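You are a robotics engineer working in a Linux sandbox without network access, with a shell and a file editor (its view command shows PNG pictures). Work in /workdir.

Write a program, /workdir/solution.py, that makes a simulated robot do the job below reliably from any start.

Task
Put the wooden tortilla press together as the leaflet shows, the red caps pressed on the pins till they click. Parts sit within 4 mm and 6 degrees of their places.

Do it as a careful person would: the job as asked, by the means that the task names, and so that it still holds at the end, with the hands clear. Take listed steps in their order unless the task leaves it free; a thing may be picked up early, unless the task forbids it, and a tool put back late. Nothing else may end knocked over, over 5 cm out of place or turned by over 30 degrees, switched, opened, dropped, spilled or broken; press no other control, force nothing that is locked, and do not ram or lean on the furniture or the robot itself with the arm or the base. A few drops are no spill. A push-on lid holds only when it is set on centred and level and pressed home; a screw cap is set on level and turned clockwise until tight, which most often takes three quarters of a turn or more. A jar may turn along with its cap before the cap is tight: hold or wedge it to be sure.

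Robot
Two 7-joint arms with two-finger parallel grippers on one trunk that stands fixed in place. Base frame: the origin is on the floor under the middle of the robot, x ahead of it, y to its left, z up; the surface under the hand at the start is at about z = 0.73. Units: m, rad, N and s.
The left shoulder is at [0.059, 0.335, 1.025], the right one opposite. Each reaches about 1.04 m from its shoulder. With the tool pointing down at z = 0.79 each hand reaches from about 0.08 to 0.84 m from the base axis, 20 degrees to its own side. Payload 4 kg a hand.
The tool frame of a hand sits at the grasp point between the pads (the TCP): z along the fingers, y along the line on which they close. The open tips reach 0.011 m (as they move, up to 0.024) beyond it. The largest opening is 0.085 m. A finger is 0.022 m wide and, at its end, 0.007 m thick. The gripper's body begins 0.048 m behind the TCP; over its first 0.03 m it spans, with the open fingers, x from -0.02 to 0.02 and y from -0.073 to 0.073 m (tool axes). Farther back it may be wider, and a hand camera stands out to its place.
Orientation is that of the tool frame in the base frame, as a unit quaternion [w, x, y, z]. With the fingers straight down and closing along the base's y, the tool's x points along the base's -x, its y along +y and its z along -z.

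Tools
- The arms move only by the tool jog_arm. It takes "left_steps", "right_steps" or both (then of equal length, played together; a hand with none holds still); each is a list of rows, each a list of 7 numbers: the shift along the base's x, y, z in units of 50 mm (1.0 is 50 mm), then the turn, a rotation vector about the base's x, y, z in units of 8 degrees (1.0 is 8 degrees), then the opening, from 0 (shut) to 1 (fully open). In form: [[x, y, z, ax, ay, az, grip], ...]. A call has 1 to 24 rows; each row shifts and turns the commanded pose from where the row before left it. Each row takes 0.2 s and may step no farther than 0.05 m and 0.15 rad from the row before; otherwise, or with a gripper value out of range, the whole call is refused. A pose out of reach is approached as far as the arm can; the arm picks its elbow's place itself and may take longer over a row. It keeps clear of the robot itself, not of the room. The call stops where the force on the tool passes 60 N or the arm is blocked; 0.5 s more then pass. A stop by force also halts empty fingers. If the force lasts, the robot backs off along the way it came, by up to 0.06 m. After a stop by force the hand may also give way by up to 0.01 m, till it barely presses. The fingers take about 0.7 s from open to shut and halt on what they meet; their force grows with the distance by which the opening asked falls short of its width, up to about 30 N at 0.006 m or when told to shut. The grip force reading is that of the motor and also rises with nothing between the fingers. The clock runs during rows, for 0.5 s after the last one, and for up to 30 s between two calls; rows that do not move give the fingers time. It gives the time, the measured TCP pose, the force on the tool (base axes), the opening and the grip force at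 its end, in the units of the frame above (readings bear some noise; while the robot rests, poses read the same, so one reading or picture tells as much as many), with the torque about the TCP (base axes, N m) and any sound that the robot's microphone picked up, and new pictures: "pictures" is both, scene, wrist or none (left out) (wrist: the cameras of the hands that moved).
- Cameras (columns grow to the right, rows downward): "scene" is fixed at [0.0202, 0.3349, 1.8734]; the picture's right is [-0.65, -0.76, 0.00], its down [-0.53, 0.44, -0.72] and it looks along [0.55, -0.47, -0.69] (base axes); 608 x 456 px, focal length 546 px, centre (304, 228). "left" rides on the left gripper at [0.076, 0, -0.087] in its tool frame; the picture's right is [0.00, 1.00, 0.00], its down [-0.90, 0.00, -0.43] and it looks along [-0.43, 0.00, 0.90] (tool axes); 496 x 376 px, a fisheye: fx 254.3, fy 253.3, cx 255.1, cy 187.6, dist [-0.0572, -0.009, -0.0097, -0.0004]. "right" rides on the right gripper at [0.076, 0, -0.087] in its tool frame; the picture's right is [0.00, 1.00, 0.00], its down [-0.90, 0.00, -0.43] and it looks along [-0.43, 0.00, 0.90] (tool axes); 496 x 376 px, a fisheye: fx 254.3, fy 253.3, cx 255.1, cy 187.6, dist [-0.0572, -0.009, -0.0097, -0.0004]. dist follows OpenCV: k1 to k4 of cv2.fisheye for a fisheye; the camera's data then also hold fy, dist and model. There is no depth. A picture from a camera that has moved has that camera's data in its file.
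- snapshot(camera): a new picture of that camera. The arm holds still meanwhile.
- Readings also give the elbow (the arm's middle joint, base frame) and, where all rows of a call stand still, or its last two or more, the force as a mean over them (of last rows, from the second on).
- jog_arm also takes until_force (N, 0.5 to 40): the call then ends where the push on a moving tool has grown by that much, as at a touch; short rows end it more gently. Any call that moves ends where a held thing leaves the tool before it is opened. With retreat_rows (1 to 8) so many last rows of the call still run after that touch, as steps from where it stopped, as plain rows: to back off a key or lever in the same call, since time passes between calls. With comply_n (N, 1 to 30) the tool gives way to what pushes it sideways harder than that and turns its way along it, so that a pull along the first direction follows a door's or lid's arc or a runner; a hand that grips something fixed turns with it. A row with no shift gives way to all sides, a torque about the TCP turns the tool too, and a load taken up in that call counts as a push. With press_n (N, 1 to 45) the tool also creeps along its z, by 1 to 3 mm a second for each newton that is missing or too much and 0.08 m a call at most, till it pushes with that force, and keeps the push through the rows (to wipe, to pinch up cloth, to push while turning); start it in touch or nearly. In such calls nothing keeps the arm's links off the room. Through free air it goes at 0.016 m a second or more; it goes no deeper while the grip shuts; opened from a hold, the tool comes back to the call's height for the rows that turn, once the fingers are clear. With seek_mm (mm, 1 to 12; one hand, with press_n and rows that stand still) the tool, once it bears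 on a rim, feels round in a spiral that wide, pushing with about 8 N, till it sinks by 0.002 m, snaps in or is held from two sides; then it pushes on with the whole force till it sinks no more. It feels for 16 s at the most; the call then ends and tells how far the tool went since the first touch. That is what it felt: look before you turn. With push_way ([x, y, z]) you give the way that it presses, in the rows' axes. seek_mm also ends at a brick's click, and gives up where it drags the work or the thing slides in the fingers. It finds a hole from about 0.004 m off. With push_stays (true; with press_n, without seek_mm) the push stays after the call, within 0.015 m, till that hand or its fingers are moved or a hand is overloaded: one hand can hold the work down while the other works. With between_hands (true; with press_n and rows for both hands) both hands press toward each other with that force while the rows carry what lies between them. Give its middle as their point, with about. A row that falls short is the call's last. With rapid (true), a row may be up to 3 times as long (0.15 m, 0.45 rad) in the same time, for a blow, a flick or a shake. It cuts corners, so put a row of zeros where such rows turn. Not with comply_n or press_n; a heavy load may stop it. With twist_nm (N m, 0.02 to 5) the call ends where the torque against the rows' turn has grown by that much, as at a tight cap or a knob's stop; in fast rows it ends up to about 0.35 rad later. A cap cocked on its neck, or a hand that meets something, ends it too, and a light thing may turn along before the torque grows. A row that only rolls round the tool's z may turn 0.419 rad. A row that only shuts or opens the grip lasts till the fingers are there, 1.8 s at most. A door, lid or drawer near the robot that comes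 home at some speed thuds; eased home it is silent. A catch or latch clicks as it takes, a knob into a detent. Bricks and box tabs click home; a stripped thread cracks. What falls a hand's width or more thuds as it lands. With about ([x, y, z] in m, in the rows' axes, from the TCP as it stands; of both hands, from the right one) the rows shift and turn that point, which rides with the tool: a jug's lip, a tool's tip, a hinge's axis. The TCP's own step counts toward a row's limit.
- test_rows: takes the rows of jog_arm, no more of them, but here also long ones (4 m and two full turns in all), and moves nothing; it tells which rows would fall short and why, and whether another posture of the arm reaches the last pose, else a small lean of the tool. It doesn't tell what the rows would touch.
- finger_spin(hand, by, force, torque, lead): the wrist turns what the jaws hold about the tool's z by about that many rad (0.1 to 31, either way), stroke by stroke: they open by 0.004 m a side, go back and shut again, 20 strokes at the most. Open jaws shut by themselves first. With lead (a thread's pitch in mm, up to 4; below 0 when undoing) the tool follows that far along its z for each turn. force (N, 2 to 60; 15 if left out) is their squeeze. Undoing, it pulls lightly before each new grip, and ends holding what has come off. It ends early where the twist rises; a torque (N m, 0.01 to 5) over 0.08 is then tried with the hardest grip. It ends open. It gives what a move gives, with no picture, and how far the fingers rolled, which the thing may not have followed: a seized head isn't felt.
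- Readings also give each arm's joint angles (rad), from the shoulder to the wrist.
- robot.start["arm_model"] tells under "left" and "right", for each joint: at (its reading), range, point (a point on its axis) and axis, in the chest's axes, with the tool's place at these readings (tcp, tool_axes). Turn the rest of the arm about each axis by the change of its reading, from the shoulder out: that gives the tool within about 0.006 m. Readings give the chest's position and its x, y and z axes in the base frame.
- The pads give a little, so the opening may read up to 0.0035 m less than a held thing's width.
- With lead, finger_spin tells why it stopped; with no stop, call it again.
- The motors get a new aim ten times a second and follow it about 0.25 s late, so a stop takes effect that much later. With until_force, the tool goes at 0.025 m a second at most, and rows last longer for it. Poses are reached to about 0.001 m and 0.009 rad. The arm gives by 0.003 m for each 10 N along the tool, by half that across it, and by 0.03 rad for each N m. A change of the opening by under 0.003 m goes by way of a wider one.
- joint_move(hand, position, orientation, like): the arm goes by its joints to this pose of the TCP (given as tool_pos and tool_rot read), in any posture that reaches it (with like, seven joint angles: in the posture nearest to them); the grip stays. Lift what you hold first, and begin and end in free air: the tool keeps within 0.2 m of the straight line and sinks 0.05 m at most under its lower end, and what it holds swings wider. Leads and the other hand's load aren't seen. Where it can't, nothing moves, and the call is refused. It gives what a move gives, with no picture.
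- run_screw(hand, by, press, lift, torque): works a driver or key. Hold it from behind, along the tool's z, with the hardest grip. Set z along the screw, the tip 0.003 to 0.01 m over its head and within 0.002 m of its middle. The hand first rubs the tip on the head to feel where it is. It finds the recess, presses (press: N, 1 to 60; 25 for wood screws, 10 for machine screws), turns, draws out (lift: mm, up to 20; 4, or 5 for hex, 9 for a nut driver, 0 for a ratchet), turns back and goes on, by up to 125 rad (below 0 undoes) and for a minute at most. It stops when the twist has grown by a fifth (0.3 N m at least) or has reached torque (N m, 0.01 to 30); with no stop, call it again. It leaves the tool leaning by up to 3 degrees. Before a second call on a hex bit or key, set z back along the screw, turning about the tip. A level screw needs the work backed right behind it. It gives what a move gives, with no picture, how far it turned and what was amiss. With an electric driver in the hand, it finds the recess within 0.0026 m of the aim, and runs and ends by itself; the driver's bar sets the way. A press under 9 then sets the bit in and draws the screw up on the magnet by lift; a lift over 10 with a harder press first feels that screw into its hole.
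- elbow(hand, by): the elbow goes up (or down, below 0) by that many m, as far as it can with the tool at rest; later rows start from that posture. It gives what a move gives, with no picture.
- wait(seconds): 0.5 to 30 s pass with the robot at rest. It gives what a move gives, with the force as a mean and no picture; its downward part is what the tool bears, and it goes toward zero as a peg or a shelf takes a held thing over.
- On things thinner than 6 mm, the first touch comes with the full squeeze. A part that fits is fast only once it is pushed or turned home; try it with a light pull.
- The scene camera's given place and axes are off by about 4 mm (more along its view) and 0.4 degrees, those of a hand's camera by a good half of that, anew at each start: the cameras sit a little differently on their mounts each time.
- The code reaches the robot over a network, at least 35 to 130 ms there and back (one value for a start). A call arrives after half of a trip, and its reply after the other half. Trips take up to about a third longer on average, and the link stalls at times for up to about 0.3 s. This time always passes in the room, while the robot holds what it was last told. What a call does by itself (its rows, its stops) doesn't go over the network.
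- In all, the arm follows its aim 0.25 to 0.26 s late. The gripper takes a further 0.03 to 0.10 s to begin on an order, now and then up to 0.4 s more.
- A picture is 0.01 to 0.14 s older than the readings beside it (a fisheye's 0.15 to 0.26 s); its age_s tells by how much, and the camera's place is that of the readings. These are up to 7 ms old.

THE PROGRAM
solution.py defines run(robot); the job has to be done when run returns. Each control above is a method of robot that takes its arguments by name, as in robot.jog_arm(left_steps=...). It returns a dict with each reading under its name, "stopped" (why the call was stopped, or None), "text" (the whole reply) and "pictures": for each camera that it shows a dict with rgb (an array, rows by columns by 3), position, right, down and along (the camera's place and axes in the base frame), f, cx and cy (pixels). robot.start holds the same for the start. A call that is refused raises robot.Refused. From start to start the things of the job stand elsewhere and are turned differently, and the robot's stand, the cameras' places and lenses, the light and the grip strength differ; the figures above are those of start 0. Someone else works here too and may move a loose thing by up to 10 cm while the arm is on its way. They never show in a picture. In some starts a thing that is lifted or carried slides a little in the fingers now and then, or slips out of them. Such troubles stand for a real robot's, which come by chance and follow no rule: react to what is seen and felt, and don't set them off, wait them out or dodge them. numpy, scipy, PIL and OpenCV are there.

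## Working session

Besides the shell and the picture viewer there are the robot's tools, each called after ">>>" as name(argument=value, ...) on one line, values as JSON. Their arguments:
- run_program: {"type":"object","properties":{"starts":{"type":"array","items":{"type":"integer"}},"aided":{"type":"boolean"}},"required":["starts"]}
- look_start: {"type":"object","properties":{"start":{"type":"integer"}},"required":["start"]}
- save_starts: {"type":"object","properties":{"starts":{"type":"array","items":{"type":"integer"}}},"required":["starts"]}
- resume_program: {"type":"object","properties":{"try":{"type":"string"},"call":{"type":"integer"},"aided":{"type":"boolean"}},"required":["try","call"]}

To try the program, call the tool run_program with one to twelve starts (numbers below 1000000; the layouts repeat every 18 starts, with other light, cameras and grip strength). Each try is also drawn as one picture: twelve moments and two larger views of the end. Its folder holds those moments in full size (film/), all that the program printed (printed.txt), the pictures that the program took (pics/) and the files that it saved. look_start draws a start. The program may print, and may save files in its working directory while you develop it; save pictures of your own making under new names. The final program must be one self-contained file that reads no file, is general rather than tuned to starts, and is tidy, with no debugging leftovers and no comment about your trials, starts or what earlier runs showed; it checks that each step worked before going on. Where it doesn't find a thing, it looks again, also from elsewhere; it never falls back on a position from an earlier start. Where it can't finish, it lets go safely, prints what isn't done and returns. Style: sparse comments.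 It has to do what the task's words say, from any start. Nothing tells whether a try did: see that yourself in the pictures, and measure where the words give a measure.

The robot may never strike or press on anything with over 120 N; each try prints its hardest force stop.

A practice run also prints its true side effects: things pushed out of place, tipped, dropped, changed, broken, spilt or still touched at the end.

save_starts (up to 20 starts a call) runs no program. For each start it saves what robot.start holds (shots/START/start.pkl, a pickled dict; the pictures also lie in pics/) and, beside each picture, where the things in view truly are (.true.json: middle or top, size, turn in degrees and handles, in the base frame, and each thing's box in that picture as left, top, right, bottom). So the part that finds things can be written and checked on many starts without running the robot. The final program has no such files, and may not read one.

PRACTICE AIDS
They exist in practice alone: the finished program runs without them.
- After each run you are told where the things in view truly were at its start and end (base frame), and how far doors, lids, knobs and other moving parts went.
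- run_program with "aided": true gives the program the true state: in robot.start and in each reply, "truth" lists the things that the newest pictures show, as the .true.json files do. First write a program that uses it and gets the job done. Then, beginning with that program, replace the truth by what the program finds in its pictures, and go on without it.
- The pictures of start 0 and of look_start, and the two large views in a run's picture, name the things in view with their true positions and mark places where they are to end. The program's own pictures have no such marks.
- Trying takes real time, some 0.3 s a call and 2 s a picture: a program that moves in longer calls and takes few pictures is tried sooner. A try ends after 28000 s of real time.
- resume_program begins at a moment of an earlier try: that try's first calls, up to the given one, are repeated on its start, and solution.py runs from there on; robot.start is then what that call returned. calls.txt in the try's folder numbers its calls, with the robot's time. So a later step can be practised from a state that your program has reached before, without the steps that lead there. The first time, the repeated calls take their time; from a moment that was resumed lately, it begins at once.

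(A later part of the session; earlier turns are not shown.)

```bash
cd /workdir; for d in runs/011*; do echo == $d; grep -v ' fit ' $d/log.txt | cut -c1-220; done
```

```text
== runs/011_start1
0 0s search base n1174 e0.86 c0.91 each[0.89, 0.83] (490.0,87.8,801.9) yaw 91.5 pitch -0.2 roll -1.8 ERR(-1.0,-2.2,5.9) -0.5 tilt 2 6
23 52s search base n1750 e0.62 c0.88 each[0.53, 0.84, 0.42] (491.7,89.0,794.9) yaw 91.5 pitch 0.3 roll -2.0 ERR(0.7,-1.0,-1.1) -0.5 tilt 2 6
23 52s mounts {'left': [2.19, -0.64, 5.03, 0.13, 0.07, -0.03], 'right': [-0.05, 0.83, -0.28, -0.09, -0.08, -0.1]}
23 52s search lid n1634 e0.88 c0.97 each[0.89, 0.84, 0.85, 0.89, 0.89] (529.7,410.1,767.1) yaw 127.5 pitch -0.0 roll 0.0 ERR(-0.3,-0.9,2.1) -0.5 tilt 0 6
23 52s search lever n869 e0.83 c0.69 each[0.81, 0.78, 0.89, 0.77, 0.85] (616.5,-96.2,762.7) yaw 1.1 pitch 0.1 roll 2.0 ERR(-0.5,-0.2,0.7) 0.1 tilt 0 6
23 52s search saddle n1116 e0.84 c0.97 each[0.81, 0.95, 0.81, 0.82, 0.8] (640.2,199.4,753.2) yaw -151.0 pitch 0.2 roll 0.1 ERR(-0.8,-0.6,1.2) 0.0 tilt 0 6
23 52s search cap 1 n512 e0.90 c0.88 each[0.87, 0.91, 0.89, 0.91, 0.89] (511.5,-211.9,762.2) yaw 90.6 pitch 3.1 roll -3.2 ERR(-0.5,1.1,0.2) 6
23 52s search cap 2 n474 e0.85 c0.85 each[0.88, 0.84, 0.86, 0.35, 0.83] (571.6,-211.2,762.0) yaw -88.5 pitch -3.4 roll 0.3 ERR(-0.4,0.8,0.0) 6
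23 52s search pin 1 n540 e0.67 c0.99 each[0.65, 0.69, 0.67, 0.0, 0.0] (846.4,-104.2,738.9) yaw 93.4 pitch 2.8 roll -6.6 ERR(143.4,106.8,-23.1) 14
23 52s search pin 2 n501 e0.66 c0.95 each[0.0, 0.65, 0.68, 0.0, 0.65] (846.0,227.2,743.8) yaw 73.6 pitch -11.4 roll -0.7 ERR(143.0,438.2,-18.2) 14
28 92s located base (491.8,89.6,796.6) yaw 91.4 pitch 0.0 roll -1.6 ERR(0.8,-0.4,0.6) -0.6 tilt 2
34 104s located lid (529.7,411.2,766.7) yaw 127.5 pitch 0.5 roll -0.1 ERR(-0.3,0.2,1.7) -0.5 tilt 0
40 116s located lever (616.7,-96.1,762.9) yaw 1.1 pitch 0.1 roll 0.9 ERR(-0.3,-0.1,0.9) 0.1 tilt 0
45 127s located saddle (640.7,198.8,753.2) yaw -151.0 pitch 0.3 roll -0.2 ERR(-0.3,-1.2,1.2) -0.0 tilt 0
51 140s located cap 1 (512.1,-213.9,762.1) yaw 91.4 pitch 3.3 roll 0.0 ERR(0.1,-0.9,0.1)
56 152s located cap 2 (571.4,-212.1,762.6) yaw -86.4 pitch -3.5 roll -0.0 ERR(-0.6,-0.1,0.6)
63 170s search pin 1 n239 e0.64 c0.91 each[0.58, 0.67] (901.3,41.0,797.7) yaw 78.0 pitch -27.5 roll 13.6 ERR(198.3,252.0,35.7) 14
71 193s located pin 1 (902.5,36.8,796.2) yaw 76.0 pitch -28.2 roll 0.0 ERR(199.5,247.8,34.2)
78 211s search pin 2 n286 e0.35 c0.84 each[0.32, 0.42] (772.9,334.4,743.2) yaw -91.5 pitch -11.1 roll -14.1 ERR(69.9,545.4,-18.8) 14
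83 226s search pin 2 n334 e0.47 c0.80 each[0.45, 0.49] (848.1,165.6,743.9) yaw 84.4 pitch -20.1 roll -5.8 ERR(145.1,376.6,-18.1) 14
88 241s search pin 2 n346 e0.45 c0.75 each[0.4, 0.5] (856.6,141.4,721.6) yaw -92.6 pitch 2.4 roll -3.8 ERR(153.6,352.4,-40.4) 14
94 259s search pin 2 n286 e0.53 c0.90 each[0.51, 0.55] (884.1,14.2,822.1) yaw 92.5 pitch 7.2 roll 6.1 ERR(181.1,225.2,60.1) 14
99 274s search pin 2 n354 e0.73 c0.93 each[0.63, 0.82] (704.3,-211.4,761.4) yaw -86.6 pitch -1.4 roll 1.1 ERR(1.3,-0.4,-0.6) 14
105 292s located pin 2 (703.1,-211.9,761.0) yaw -88.8 pitch -1.1 roll -0.0 ERR(0.1,-0.9,-1.0)
105 292s end real 403s cpu 80s
== runs/011_start11
0 0s search base n870 e0.73 c0.94 each[0.69, 0.79] (716.7,168.4,795.6) yaw -0.4 pitch -0.4 roll -0.3 ERR(-1.3,0.4,-1.4) 0.6 tilt 0 6
23 50s search base n1742 e0.66 c0.93 each[0.8, 0.53, 0.68] (717.0,168.8,796.4) yaw -0.6 pitch 0.1 roll -0.0 ERR(-1.0,0.8,-0.6) 0.4 tilt 0 6
23 50s mounts {'left': [0.08, 0.55, 2.6, -0.32, 0.23, -0.18], 'right': [-0.32, -1.17, 0.84, -0.25, 0.21, -0.17]}
23 50s search lid n1295 e0.82 c0.97 each[0.78, 0.78, 0.7, 0.87, 0.89] (734.3,505.2,764.9) yaw -119.8 pitch -0.5 roll -0.3 ERR(-0.7,1.2,-0.1) 0.2 tilt 0 6
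23 50s search lever n979 e0.75 c0.76 each[0.72, 0.68, 0.84, 0.74, 0.71] (719.0,23.1,760.5) yaw -0.5 pitch -0.2 roll 2.4 ERR(1.0,0.1,-1.5) 0.5 tilt 0 6
23 50s search saddle n890 e0.81 c0.97 each[0.88, 0.76, 0.68, 0.84, 0.84] (590.8,304.4,750.5) yaw 113.4 pitch -0.1 roll 0.5 ERR(-0.2,1.4,-1.5) 0.4 tilt 0 6
23 50s search cap 1 n512 e0.86 c0.83 each[0.83, 0.9, 0.85, 0.86, 0.83] (670.6,-88.7,760.8) yaw 88.9 pitch 3.3 roll -0.7 ERR(1.6,2.3,-1.2) 6
23 50s search cap 2 n410 e0.87 c0.83 each[0.85, 0.0, 0.84, 0.88, 0.87] (610.5,-88.9,760.7) yaw 89.3 pitch 2.9 roll -1.6 ERR(1.5,2.1,-1.3) 6
23 50s search pin 1 n640 e0.74 c0.91 each[0.89, 0.68, 0.58, 0.79, 0.0] (743.7,-93.4,760.5) yaw -85.7 pitch -2.2 roll -0.5 ERR(3.7,0.6,-1.5) 14
23 50s search pin 2 n656 e0.63 c0.94 each[0.0, 0.58, 0.64, 0.64, 0.63] (926.1,301.1,737.6) yaw 94.6 pitch 2.5 roll 1.6 ERR(126.1,396.1,-24.4) 14
27 83s located base (718.2,168.7,797.8) yaw -0.4 pitch 0.0 roll -0.0 ERR(0.2,0.7,0.8) 0.6 tilt 0
33 97s located lid (734.9,503.9,764.4) yaw -119.9 pitch -0.3 roll -0.1 ERR(-0.1,-0.1,-0.6) 0.1 tilt 0
37 104s located lever (718.1,22.9,762.8) yaw -0.4 pitch -0.4 roll 2.4 ERR(0.1,-0.1,0.8) 0.6 tilt 0
41 113s located saddle (591.8,303.2,751.7) yaw 113.2 pitch -0.3 roll -0.8 ERR(0.8,0.2,-0.3) 0.2 tilt 0
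45 120s located cap 1 (669.4,-90.6,761.4) yaw 89.7 pitch 5.6 roll 0.0 ERR(0.4,0.4,-0.6)
50 131s located cap 2 (608.7,-89.2,760.9) yaw 88.9 pitch 6.2 roll 0.0 ERR(-0.3,1.8,-1.1)
55 143s located pin 1 (740.3,-94.9,761.2) yaw -90.3 pitch -1.2 roll -0.0 ERR(0.3,-0.9,-0.8)
60 156s search pin 2 n248 e0.33 c0.96 each[0.36, 0.27] (878.1,185.4,747.4) yaw 87.6 pitch -4.2 roll -8.7 ERR(78.1,280.4,-14.6) 14
65 169s search pin 2 n346 e0.45 c0.78 each[0.48, 0.43] (931.7,183.7,737.1) yaw -87.5 pitch -1.3 roll -4.1 ERR(131.7,278.7,-24.9) 14
72 188s search pin 2 n282 e0.39 c0.70 each[0.4, 0.37] (920.5,102.2,843.4) yaw -157.9 pitch -4.4 roll -2.2 ERR(120.5,197.2,81.4) 14
79 210s search pin 2 n338 e0.40 c0.86 each[0.3, 0.5] (916.3,56.9,827.3) yaw 112.8 pitch 2.6 roll -6.1 ERR(116.3,151.9,65.3) 14
84 225s search pin 2 n189 e0.55 c0.91 each[0.64, 0.46] (738.3,-87.1,753.2) yaw 92.4 pitch 6.8 roll -8.2 ERR(-1.7,6.9,-8.8) 13
89 238s search pin 2 n337 e0.71 c0.81 each[0.88, 0.53] (801.9,-95.3,761.7) yaw -88.6 pitch -1.4 roll 6.7 ERR(1.9,-0.3,-0.3) 14
93 249s located pin 2 (802.6,-94.9,760.2) yaw -86.9 pitch -3.6 roll -0.0 ERR(2.6,0.1,-1.8)
93 249s end real 363s cpu 80s
```

```bash
cd /workdir; ls; wc src/*; cat src/a_geo.py src/b_see.py
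```

```text
dev
pics
runs
shots
solution.py
src
start0
  242  1471 10457 src/a_geo.py
  291  1901 14854 src/b_see.py
  175  1037  7690 src/c_arm.py
  312  1854 14882 src/d_job.py
    9    21   219 src/e_run.py
 1029  6284 48102 total
"""Assembles the tortilla press. Lengths are in mm, poses are 4x4 matrices in the robot's base frame."""
import itertools
from functools import lru_cache

import cv2
import numpy as np
from numpy.linalg import inv, norm
from scipy.spatial.transform import Rotation

X, Y, Z = np.eye(3)
SIDE = {'left': 1, 'right': -1}
OTHER = {'left': 'right', 'right': 'left'}
rng = np.random.default_rng(0)


class Trouble(Exception):
    pass


# ---------------------------------------------------------------- geometry

def frame(p=(0, 0, 0), R=np.eye(3)):
    T = np.eye(4)
    T[:3, :3], T[:3, 3] = R, p
    return T


def shift(*p):
    return frame(p if len(p) == 3 else p[0])


def turn(axis, degrees):
    return frame(R=Rotation.from_rotvec(np.radians(degrees) * axis).as_matrix())


def apply(T, P):
    return P @ np.swapaxes(T[..., :3, :3], -1, -2) + (T[..., None, :3, 3] if T.ndim > 2 else T[:3, 3])


def unit(v):
    return v / (norm(v, axis=-1, keepdims=True) + 1e-12)


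def twist(v):
    """Pose from a shift and a rotation vector in degrees; also for stacks."""
    T = np.tile(np.eye(4), v.shape[:-1] + (1, 1))
    T[..., :3, :3], T[..., :3, 3] = Rotation.from_rotvec(np.radians(v[..., 3:])).as_matrix(), v[..., :3]
    return T


def untwist(T):
    return np.r_[T[:3, 3], np.degrees(Rotation.from_matrix(T[:3, :3]).as_rotvec())]


def angle(a, b):
    return np.degrees(np.arccos(np.clip(unit(a) @ unit(b), -1, 1)))


class Shape:
    """A union of boxes and rods (round about their own x), each given as (frame, half sizes, is a rod)."""

    def __init__(self, solids=()):
        self.solids = list(solids)
        self.frames = np.array([s[0] for s in self.solids]).reshape(-1, 4, 4)
        self.half = np.array([s[1] for s in self.solids]).reshape(-1, 3)
        self.round = np.array([s[2] for s in self.solids], bool)

    def at(self, T):
        return Shape(zip(T @ self.frames, self.half, self.round))

    def __add__(self, other):
        return Shape(self.solids + other.solids)

    def local(self, P):
        R = self.frames[:, :3, :3]
        flat = P @ R.transpose(1, 0, 2).reshape(3, -1)
        return flat.reshape(len(P), len(R), 3) - np.einsum('bi,bij->bj', self.frames[:, :3, 3], R)

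    def distances(self, P):
        L = self.local(P)
        q = np.abs(L) - self.half
        q[:, self.round, 1] = norm(L[:, self.round, 1:], axis=2) - self.half[self.round, 1]
        q[:, self.round, 2] = -1e3
        return norm(np.maximum(q, 0), axis=2) + np.minimum(q.max(2), 0)

    def hides(self, P, eye):
        start = self.local(P)
        way = unit(self.local(eye[None]) - start) + 1e-9
        half = np.maximum(self.half - 0.25, 0)
        a, b = (-half - start) / way, (half - start) / way
        near, far = np.minimum(a, b).max(2), np.maximum(a, b).min(2)
        s, w = start[..., 1:], way[..., 1:]
        ww, sw = (w * w).sum(2), (s * w).sum(2)
        root = np.sqrt(np.maximum(sw * sw - ww * ((s * s).sum(2) - half[:, 1] ** 2), 0))
        near = np.where(self.round, np.maximum(near, (-sw - root) / ww), near)
        far = np.where(self.round, np.minimum(far, (-sw + root) / ww), far)
        return ((far > np.maximum(near, 0.8)) & (near < norm(P - eye, axis=1)[:, None])).any(1)

    def skins(self, step):
        out = []
        for T, half, is_rod in self.solids:
            xs, ys, zs = (np.linspace(-h, h, int(2 * h / step) + 2) for h in half)
            if is_rod:
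                a = np.linspace(0, 2 * np.pi, 4 * int(1.6 * half[1] / step + 3), endpoint=False)
                P = np.array([(x, half[1] * np.cos(b), half[1] * np.sin(b)) for x in xs for b in a])
            else:
                P = np.array(list(itertools.product(xs, ys, zs)))
                P = P[(np.abs(P) > half - 1e-6).any(1)]
            out.append(apply(T, P))
        return out


def box(x0, x1, y0, y1, z0, z1):
    lo, hi = np.array([x0, y0, z0]), np.array([x1, y1, z1])
    return shift((lo + hi) / 2), np.abs(hi - lo) / 2, False


def rod(a, b, radius):
    a, b = np.array(a, float), np.array(b, float)
    x = unit(b - a)
    y = unit(np.cross(np.eye(3)[np.argmin(np.abs(x))], x))
    return frame((a + b) / 2, np.c_[x, y, np.cross(x, y)]), np.array([norm(b - a) / 2, radius, radius]), True


def ring(centre, axis, radius):
    return rod(centre, centre + 0.01 * axis, radius)


class Model:
    """What a part looks like: its solids, the rings drawn on them (holes), its colour and its middle."""

    def __init__(self, colour, middle, solids, rings=()):
        self.colour, self.middle, self.shape = colour, np.array(middle, float), Shape(solids)
        self.skin = np.concatenate(self.shape.skins(9))
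        self.step = np.clip(norm(np.ptp(self.skin, axis=0)) / 60, 1.5, 4)
        rows = []
        for i, (T, half, is_rod) in enumerate(solids + list(rings)):
            P, along = self.rims(half) if is_rod else self.ridges(half)
            P = apply(T, P)
            keep = self.bare(P, i) if i < len(solids) else np.ones(len(P), bool)
            rows.append(np.c_[P, along @ T[:3, :3].T][keep])
        self.creases = np.concatenate(rows)
        P = rng.uniform(self.skin.min(0), self.skin.max(0), (20000, 3))
        P = P[self.shape.distances(P).min(1) < -1]
        for T, half, _ in rings:
            if half[1] > 20:
                P = P[norm(P[:, :2] - T[:2, 3], axis=1) > half[1] + 10]
        chosen, gap = [], norm(P - self.middle, axis=1)
        for _ in range(60):
            chosen.append(P[gap.argmax()])
            gap = np.minimum(gap, norm(P - chosen[-1], axis=1))
        self.filling = np.array(chosen)

    def bare(self, P, i):
        return (np.delete(self.shape.distances(P), i, 1) > 0.4).all(1)

    def spread(self, half):
        n = int((2 * half - 3) / self.step)
        return (np.arange(n) - (n - 1) / 2) * self.step

    def ridges(self, half):
        rows = [(np.roll((t, u * half[k - 2], v * half[k - 1]), k), np.eye(3)[k])
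                for k in range(3) for u in (-1, 1) for v in (-1, 1) for t in self.spread(half[k])]
        return (np.array(a) for a in zip(*rows))

    def rims(self, half):
        a = np.linspace(0, 2 * np.pi, int(6.3 * half[1] / self.step) + 4, endpoint=False)
        ends = (-half[0], half[0]) if half[0] > 0.1 else (0,)
        rows = [((x, half[1] * np.cos(b), half[1] * np.sin(b)), (0, -np.sin(b), np.cos(b))) for x in ends for b in a]
        return (np.array(a) for a in zip(*rows))

    def edges(self, T, eye):
        """Points and directions, in the part's frame, of the edges that show from the eye."""
        eye, rows = apply(inv(T), eye), [self.creases]
        for i, (F, half, is_rod) in enumerate(self.shape.solids):
            e = (eye - F[:3, 3]) @ F[:3, :3]
            if is_rod and norm(e[1:]) > half[1]:
                for a in np.arctan2(e[2], e[1]) + np.array([-1, 1]) * np.arccos(half[1] / norm(e[1:])):
                    P = apply(F, np.outer(self.spread(half[0]), X) + half[1] * (np.cos(a) * Y + np.sin(a) * Z))
                    rows.append(np.c_[P, np.tile(F[:3, 0], (len(P), 1))][self.bare(P, i)])
        rows = np.concatenate(rows)
        return rows[~self.shape.hides(rows[:, :3], eye)]


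# Base: x toward the low fork, y toward the pins' heads. Lid and lever lie along their x; pin and cap
# have their origin at the head's inner face and at the mouth, with x toward the tip and the closed end.
LOW, TALL = np.array([115, 0, 45.3]), np.array([-115, 0, 94.3])


def fork(hinge, back):
    x, _, z = hinge
    solids = [box(np.sign(x) * 132.9, np.sign(x) * 139.4, -29.7, 29.7, 26.9, back),
              box(np.sign(x) * 84.5, np.sign(x) * 139.4, -29.7, 29.7, 4.3, 26.9)]
    for s in (-1, 1):
        solids += [rod((x, s * 14.8, z), (x, s * 30, z), 16.4), box(x - 16.1, x + 16.1, s * 14.8, s * 30, 26.9, z - 9)]
    return solids


MODELS = {
    'base': Model('wood', (0, 0, 30),
                  [box(-84.5, 84.5, -84.5, 84.5, 4.3, 26.9), box(-131.1, -98.9, -14.8, 14.8, 26.9, 77.9)]
                  + fork(LOW, 48.7) + fork(TALL, 98),
                  [ring(28.1 * Z, Z, 70)] + [ring(h + s * Y, Y, 4.5) for h in (LOW, TALL) for s in (-30, 30)]),
    'lid': Model('wood', (20, 0, 17),
                 [box(-77.5, 77.5, -77.5, 77.5, 0, 18.5), box(-59.5, 77.5, -13.7, 13.7, 18.5, 33.1),
                  box(77.5, 108.6, -13.7, 13.7, 2.8, 33.1), rod((114.7, -13.7, 17.1), (114.7, 13.7, 17.1), 16.5),
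                  rod((0, 0, 33.1), (0, 0, 43), 4), rod((30, 0, 33.1), (30, 0, 43), 4)],
                 [ring(np.array([114.7, s, 17.1]), Y, 4.5) for s in (-13.7, 13.7)]),
    'lever': Model('dark', (115, 0, 0),
                   [rod((0, -13.8, 0), (0, 13.8, 0), 16.4), box(10, 164.2, -13.8, 13.8, -10.8, 10.8),
                    box(164.2, 249, -13.4, 13.4, -7.6, 7.6)],
                   [ring(s * Y, Y, 4.5) for s in (-13.8, 13.8)]),
    'saddle': Model('black', (0, 0, 0), [box(-27.8, 27.8, -13.7, 13.7, -9.9, 9.9)],
                    [ring(np.array([x, 0, z]), Z, 4.6) for x in (-15, 15) for z in (-9.9, 9.9)]),
    'pin': Model('steel', (15, 0, 0), [rod(-23.7 * X, -0.3 * X, 10.8), rod(-0.3 * X, 73 * X, 3.9)]),
    'cap': Model('red', (12, 0, 0), [rod(0.3 * X, 23.7 * X, 10.8)], [ring(0.3 * X, X, 4.2)]),
}
CAMERA = frame((75.7, 0, -87), np.array([[0, -0.9019, -0.432], [1, 0, 0], [0, -0.432, 0.9019]]))
TIP = 24


@lru_cache(None)
def gripper(width):
    """The fingers (first six solids) and their links at an opening in whole mm, in the tool frame."""
    y, ahead = width / 2, np.sqrt(57.1 ** 2 - (width / 2 - 4.9) ** 2) - 43.5
    knuckle = np.arctan2(43.5 + ahead, y - 4.9) - 0.97
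    elbow = np.array([30.6 + 31.7 * np.cos(knuckle), -83.5 + 31.7 * np.sin(knuckle)])
    solids = []
    for s in (-1, 1):
        solids += [box(-11, 11, s * y, s * (y + 7), ahead - 26.5, ahead + 11),
                   box(-7.5, 7.5, s * (y + 7), s * (y + 15), ahead - 30, ahead - 4),
                   box(-13, 13, s * (y + 3), s * (y + 28), ahead - 44, ahead - 28)]
    for s in (-1, 1):
        for a, b, depth in ((elbow, (y + 25.7, ahead - 40), 14), ((12.7, -77), (y + 7.8, ahead - 34), 20),
                            ((30.6, -83.5), elbow, 14)):
            a, b = np.r_[0, s * a[0], a[1]], np.r_[0, s * b[0], b[1]]
            z = unit(b - a)
            solids.append((frame((a + b) / 2, np.c_[X, np.cross(z, X), z]),
                           np.array([depth, 7.5, norm(b - a) / 2 + 6]), False))
    return Shape(solids + [box(-30, 30, -40, 40, -100, -63)])


# ---------------------------------------------------------------- seeing

def ramp(v, zero, one):
    return np.clip((v - zero) / (one - zero), 0, 1)


class View:
    """A hand camera's picture with its colour and edge maps. mounts[hand] is the camera in the tool frame."""

    def __init__(self, picture, hand, tool, mounts, fingers):
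        self.lens, self.hand, self.tool, self.mounts, self.fingers = picture, hand, tool, mounts, fingers
        rgb = cv2.GaussianBlur(picture['rgb'].astype(np.float32), (0, 0), 0.6) + 2
        light = rgb.mean(2)
        grey = (np.ptp(rgb, axis=2) < 0.25 * light) & (light > 60)
        grey[0, 0] = True
        rgb /= np.median(rgb[grey & (light >= np.percentile(light[grey], 70))], 0)
        r, g, b = rgb.transpose(2, 0, 1)
        self.features = 200 * np.dstack([rgb.mean(2), 1.5 * (r - g), g - b])
        self.colours = self.classify(np.log(rgb.mean(2)), np.log(r / g), np.log(g / b))
        rows, cols = np.indices(light.shape)
        self.inside = np.hypot(cols - picture['cx'], rows - picture['cy']) < 0.93 * picture['f']
        self.inside[:4] = self.inside[-4:] = self.inside[:, :4] = self.inside[:, -4:] = False
        self.open = self.inside & ~self.outline(fingers, 3)
        self.edge_gaps = self.chamfer()

    @staticmethod
    def classify(light, red, yellow):
        brown = ramp(red, 0.10, 0.18) * ramp(red, 0.65, 0.52)
        pale = ramp(yellow - 0.85 * red, -0.06, 0.03)
        grey = ramp(red, 0.18, 0.10)
        level = np.clip(255 + 100 * (light - 0.3), 0, 255).astype(np.uint8)
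        relief = cv2.GaussianBlur(np.abs(level - cv2.medianBlur(level, 41).astype(np.float32)), (0, 0), 1)
        return {'wood': brown * pale, 'dark': brown * (1 - pale) * ramp(light, -0.6, -0.8),
                'black': grey * ramp(light, -0.85, -1.1), 'red': ramp(red, 0.5, 0.65),
                'steel': grey * ramp(light, -1.2, -0.9) * ramp(relief, 3, 12)}

    def chamfer(self):
        """Distance to the nearest edge, for eight directions of the edge's normal."""
        gx, gy = (cv2.Sobel(self.features, cv2.CV_32F, *d) for d in ((1, 0), (0, 1)))
        xx, yy, xy = (gx * gx).sum(2), (gy * gy).sum(2), (gx * gy).sum(2)
        way, size = 0.5 * np.arctan2(2 * xy, xx - yy), np.sqrt(xx + yy)
        edge = cv2.Canny((size * np.cos(way)).astype(np.int16), (size * np.sin(way)).astype(np.int16),
                         20, 36, L2gradient=True) > 0
        return np.stack([cv2.distanceTransform(
            (~(edge & (np.cos(2 * (way - k * np.pi / 8)) > 0.72))).astype(np.uint8), cv2.DIST_L2, 3) for k in range(8)])

    @property
    def pose(self):
        return self.tool @ self.mounts[self.hand]

    @property
    def eye(self):
        return self.pose[:3, 3]

    def bend(self, theta):
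        return theta * np.polyval(np.r_[self.lens['dist'][::-1], 1], theta * theta)

    def project(self, P):
        T, c = self.pose, self.lens
        Q = (P - T[:3, 3]) @ T[:3, :3]
        r = np.hypot(Q[..., 0], Q[..., 1]) + 1e-9
        scale = self.bend(np.minimum(np.arctan2(r, Q[..., 2]), 1.3)) / r
        return Q[..., :2] * scale[..., None] * (c['f'], c['fy']) + (c['cx'], c['cy'])

    def rays(self, uv):
        c = self.lens
        q = (uv - (c['cx'], c['cy'])) / (c['f'], c['fy'])
        table = np.linspace(0, 1.3, 200)
        theta = np.interp(norm(q, axis=1), self.bend(table), table)
        return np.c_[unit(q) * np.sin(theta)[:, None], np.cos(theta)] @ self.pose[:3, :3].T

    def pixels(self, uv):
        rows, cols = self.inside.shape
        return (np.clip(uv[..., 1] + 0.5, 0, rows - 1).astype(int), np.clip(uv[..., 0] + 0.5, 0, cols - 1).astype(int))

    def outline(self, shape, grow):
        mask = np.zeros(self.inside.shape, np.uint8)
        for P in shape.skins(20):
            P = P[unit(P - self.eye) @ self.pose[:3, 2] > 0.25]
            if len(P):
                cv2.fillConvexPoly(mask, cv2.convexHull(self.project(P).round().astype(np.int32)), 1)
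        return cv2.dilate(mask, np.ones((2 * grow + 1,) * 2, np.uint8)) > 0

    def evidence(self, colour, known):
        """For each pixel, how much it speaks for (+) or against (-) a further thing of that colour."""
        mine = self.colours[colour]
        cover = np.max([m for c, m in self.colours.items() if c != 'steel'], 0)
        gain = np.ones_like(mine)
        for model, T in known:
            if model.colour == colour or {model.colour, colour} == {'wood', 'dark'}:
                gain[self.outline(model.shape.at(T), 2)] = 0.25 if model.colour == colour else 0.7
        return (mine * gain - (1 - mine) * (1 - 0.7 * cover)) * self.open

    def visible(self, model, T, others):
        """Edge points of a part at T that this view shows, in the part's frame, with their image normals."""
        rows = model.edges(T, self.eye)
        P, along = apply(T, rows[:, :3]), rows[:, 3:] @ T[:3, :3].T
        uv = self.project(P)
        d = self.project(P + 0.5 * along) - uv
        normal = unit(d)[:, ::-1] * (-1, 1)
        keep = self.inside[self.pixels(uv)] & (norm(d, axis=1) * norm(P - self.eye, axis=1) > 45)
        screen = self.fingers + others
        side = unit(np.cross(along, P - self.eye))
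        for offset in (-1.2, 1.2):
            if keep.any():
                keep[keep] = ~screen.hides((P + offset * side + 2 * unit(self.eye - P))[keep], self.eye)
        return rows[keep, :3], normal[keep]

    def nearest_edges(self, uv, normal, reach):
        """Offset along each normal to the likeliest edge, and that edge's strength."""
        t = np.arange(-reach - 1, reach + 1.01, 0.5)
        q = (uv[:, None] + t[:, None] * normal[:, None]).astype(np.float32)
        v = cv2.remap(self.features, q[..., 0], q[..., 1], cv2.INTER_CUBIC)
        g, t = norm(v[:, 2:] - v[:, :-2], axis=2), t[1:-1]
        peak = (g[:, 1:-1] >= g[:, 2:]) & (g[:, 1:-1] > g[:, :-2])
        k = np.argmax(peak * np.sqrt(g[:, 1:-1]) * np.exp(-0.5 * (t[1:-1] / reach) ** 2), 1) + 1
        i = np.arange(len(k))
        a, b, c = g[i, k - 1], g[i, k], g[i, k + 1]
        return t[k] + np.clip(0.25 * (a - c) / (a - 2 * b + c - 1e-6), -0.5, 0.5), b * peak[i, k - 1]

    def constraints(self, model, T, others, reach):
        """Edge points in the world, their misfits in px, the misfits' gradients and weights."""
        P, normal = self.visible(model, T, others)
        if not len(P):
            return P, np.zeros(0), P, np.zeros(0)
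        P = apply(T, P)
        uv = self.project(P)
        offset, strength = self.nearest_edges(uv, normal, reach)
        slope = np.stack([((self.project(P + 0.1 * e) - uv) * normal).sum(1) * 10 for e in np.eye(3)], 1)
        return P, offset, slope, ramp(strength, 2.5, 14)


def jacobian(P, slope, F):
    """Change of the misfits with a twist in the axes of F and about its origin."""
    return np.c_[slope @ F[:3, :3], np.radians(np.cross(P - F[:3, 3], slope) @ F[:3, :3])]


def robust_step(J, offset, weight, reach, sigma, drift):
    step = np.zeros(J.shape[1])
    for _ in range(6):
        w = weight / (1 + ((offset - J @ step) / max(0.4, reach / 4)) ** 2)
        step = np.linalg.solve(J.T * w @ J + np.diag(sigma ** -2.0), J.T @ (w * offset) - drift / sigma ** 2)
    return step


class Fit:
    """A part's pose refined on the edges in some views. sigma says how far it may stray, in the given axes."""

    def __init__(self, model, T, views, others, sigma, axes=None, wide=True):
        self.model, self.views, self.others, self.sigma = model, views, others, np.array(sigma, float)
        self.F = frame(apply(T, model.middle)) if axes is None else axes
        self.first, self.drift = T, np.zeros(6)
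        if wide:
            self.sweep()
        for reach in (3, 2, 1.5):
            P, offset, slope, weight = map(np.concatenate, zip(
                *(v.constraints(model, self.pose, others, reach) for v in views)))
            self.drift += robust_step(jacobian(P, slope, self.F), offset, weight, reach, self.sigma, self.drift)
        self.rate()

    @property
    def pose(self):
        return self.moved(self.drift)

    def moved(self, v):
        return self.F @ twist(v) @ inv(self.F) @ self.first

    def sweep(self):
        """Random search that needs no point-to-edge pairing, so that grain and glints do not mislead it."""
        seen = []
        for v in self.views:
            P, normal = v.visible(self.model, self.first, self.others)
            pick = rng.permutation(len(P))[:140]
            seen.append((v, P[pick], np.round(np.arctan2(*normal[pick].T[::-1]) * 8 / np.pi).astype(int) % 8))
        spread, best = np.diag(self.sigma ** 2), np.zeros((1, 6))
        for blur in (4, 3, 2, 1.5, 1.2):
            tries = np.r_[best, best[rng.integers(len(best), size=250)] + rng.multivariate_normal(np.zeros(6), spread, 250)]
            poses = self.moved(tries)
            score = -0.3 * ((tries / self.sigma) ** 2).sum(1)
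            for v, P, bins in seen:
                gaps = v.edge_gaps[(bins, *v.pixels(v.project(apply(poses, P))))]
                score += np.exp(-0.5 * (gaps / blur) ** 2).sum(1)
            best = tries[np.argsort(-score)[:12]]
            spread = 0.5 * np.cov(best.T) + 0.1 * spread
        self.drift = best[0].copy()

    def rate(self):
        """count: edge points in view; edges: the share of them that the pictures confirm; colour: the same."""
        T, hits, shades = self.pose, [], []
        for v in self.views:
            _, offset, _, weight = v.constraints(self.model, T, self.others, 1.5)
            hits.append(weight ** 0.5 * ramp(np.abs(offset), 1.3, 0.7))
            P = apply(T, self.model.filling)
            at = v.pixels(v.project(P))
            shades.append(v.colours[self.model.colour][at][v.open[at] & ~self.others.hides(P, v.eye)])
        self.each = [h.sum() / (len(h) + 2) for h in hits]
        hits, shades = np.concatenate(hits), np.concatenate(shades)
        self.count, self.edges, self.colour = len(hits), hits.sum() / (len(hits) + 5), (shades.sum() + 1) / (len(shades) + 2)


# The ways a part can lie: its tilt, and the height of its origin over what it lies on.
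LYING = {'base': [(np.eye(4), 0)], 'lid': [(np.eye(4), 0)], 'lever': [(np.eye(4), 20), (turn(Y, 1.5), 16)],
         'saddle': [(np.eye(4), 10)] * 3 + [(turn(X, 90), 14), (turn(Y, 90), 28)],
         'pin': [(np.eye(4), 20), (turn(Y, 5.5), 10)],
         'cap': [(np.eye(4), 20), (np.eye(4), 11), (turn(Y, 90), 24), (turn(Y, -90), 0)]}


def distinct(model, poses, count, gap):
    marks = apply(poses, model.middle + np.outer((-1, 1), X) * np.ptp(model.skin[:, 0]) / 2)
    kept, alive = [], np.ones(len(poses), bool)
    while alive.any() and len(kept) < count:
        kept.append(alive.argmax())
        alive &= norm(marks - marks[kept[-1]], axis=2).max(1) > gap
    return poses[kept]


def probes(kind, bare):
    """Points that should show the part's colour (+) and points that should not (-)."""
    model = MODELS[kind]
    circle = np.array([(np.cos(a), np.sin(a), 0) for a in np.arange(12) * np.pi / 6])
    if kind == 'base':
        off = 45 * circle[:12 * bare] + 28 * Z
    else:
        size = np.ptp(model.skin, axis=0)
        off = (model.skin.min(0) + size / 2) + circle / np.abs(circle).max(1, keepdims=True) * (size / 2 + 20)
    return np.r_[model.filling, off], np.r_[np.ones(len(model.filling)), -np.ones(len(off))]


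def guesses(kind, views, known, floor, within, rise, bare=True):
    """Poses at which a part would cover pixels of its colour in all views, the best first."""
    model, (points, signs) = MODELS[kind], probes(kind, bare)
    maps = [cv2.GaussianBlur(v.evidence(model.colour, known), (0, 0), 1.3) for v in views]
    size = np.ptp(model.skin[:, 0])
    seeds = []
    for v, m in zip(views, maps):
        spots = np.argwhere(m > 0.2)
        if not len(spots):
            continue
        n = 60000 // len(views)
        way = v.rays(spots[rng.integers(len(spots), size=n), ::-1].astype(float))
        mode = rng.integers(len(LYING[kind]), size=n)
        tilts, heights = (np.array(a)[mode] for a in zip(*LYING[kind]))
        raised = rng.uniform(size=n) * (rng.uniform(size=n) < 0.6) * (rise > 0)
        spin, lean = np.zeros((2, n, 6))
        spin[:, 5], lean[:, 3:5] = rng.uniform(0, 360, n), rng.normal(0, 12, (n, 2)) * (raised > 0)[:, None]
        T = twist(lean) @ twist(spin) @ tilts
        anchor = np.einsum('nij,nj->ni', T[:, :3, :3], model.filling[rng.integers(len(model.filling), size=n)])
        far = (floor + heights + raised * rise + anchor[:, 2] - v.eye[2]) / np.minimum(way[:, 2], -0.05)
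        T[:, :3, 3] = v.eye + way * far[:, None] - anchor
        seeds.append(T[within(apply(T, model.middle[None])[:, 0])][:20000 // len(views)])
    if not sum(map(len, seeds)):
        return []

    def score(poses, every=1):
        P = apply(poses, points[::every]).astype(np.float32)
        return sum(m[v.pixels(v.project(P))] @ signs[::every] for v, m in zip(views, maps))

    poses = np.concatenate(seeds)
    poses = poses[np.argsort(-score(poses, 3))[:2000]]
    poses = distinct(model, poses[np.argsort(-score(poses))], 24, size / 4)
    step = np.r_[[size / 30 + 2] * 2, 4, 1.5, 1.5, 5] * ((1, 1, 1.5, 3, 3, 1) if rise else 1)
    for k in range(7):
        centres = twist(np.c_[apply(poses, model.middle[None])[:, 0], np.zeros((len(poses), 3))])[:, None]
        moves = rng.normal(size=(len(poses), 50, 6)) * step * 0.75 ** k
        moves[:, 0] = 0
        tries = centres @ twist(moves.reshape(-1, 6)).reshape(len(poses), 50, 4, 4) @ inv(centres) @ poses[:, None]
        scores = score(tries.reshape(-1, 4, 4)).reshape(len(poses), 50)
        poses, scores = tries[np.arange(len(poses)), scores.argmax(1)], scores.max(1)
    return distinct(model, poses[np.argsort(-scores)], 14 if kind == 'pin' or rise else 6, size / 8)


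def calibrate(views, T, others, mounts, nominal):
    """Refines the base's pose together with how both cameras sit on their hands."""
    model, hands = MODELS['base'], list(mounts)
    sigma = np.r_[[30] * 3, [10] * 3, ([2, 2, 3] + [0.3] * 3) * 2]
    for reach in (7, 5, 3, 2, 1.5, 1.5):
        F, rows = frame(apply(T, model.middle)), []
        for v in views:
            P, offset, slope, weight = v.constraints(model, T, others, reach)
            J = np.zeros((len(P), 18))
            k = 6 + 6 * hands.index(v.hand)
            J[:, :6], J[:, k:k + 6] = jacobian(P, slope, F), -jacobian(P, slope, v.pose)
            rows.append((J, offset, weight))
        drift = np.r_[np.zeros(6), np.concatenate([untwist(inv(nominal[h]) @ mounts[h]) for h in hands])]
        step = robust_step(*map(np.concatenate, zip(*rows)), reach, sigma, drift)
        T = F @ twist(step[:6]) @ inv(F) @ T
        for h, v in zip(hands, step[6:].reshape(2, 6)):
            mounts[h] = mounts[h] @ twist(v)
    return T
```

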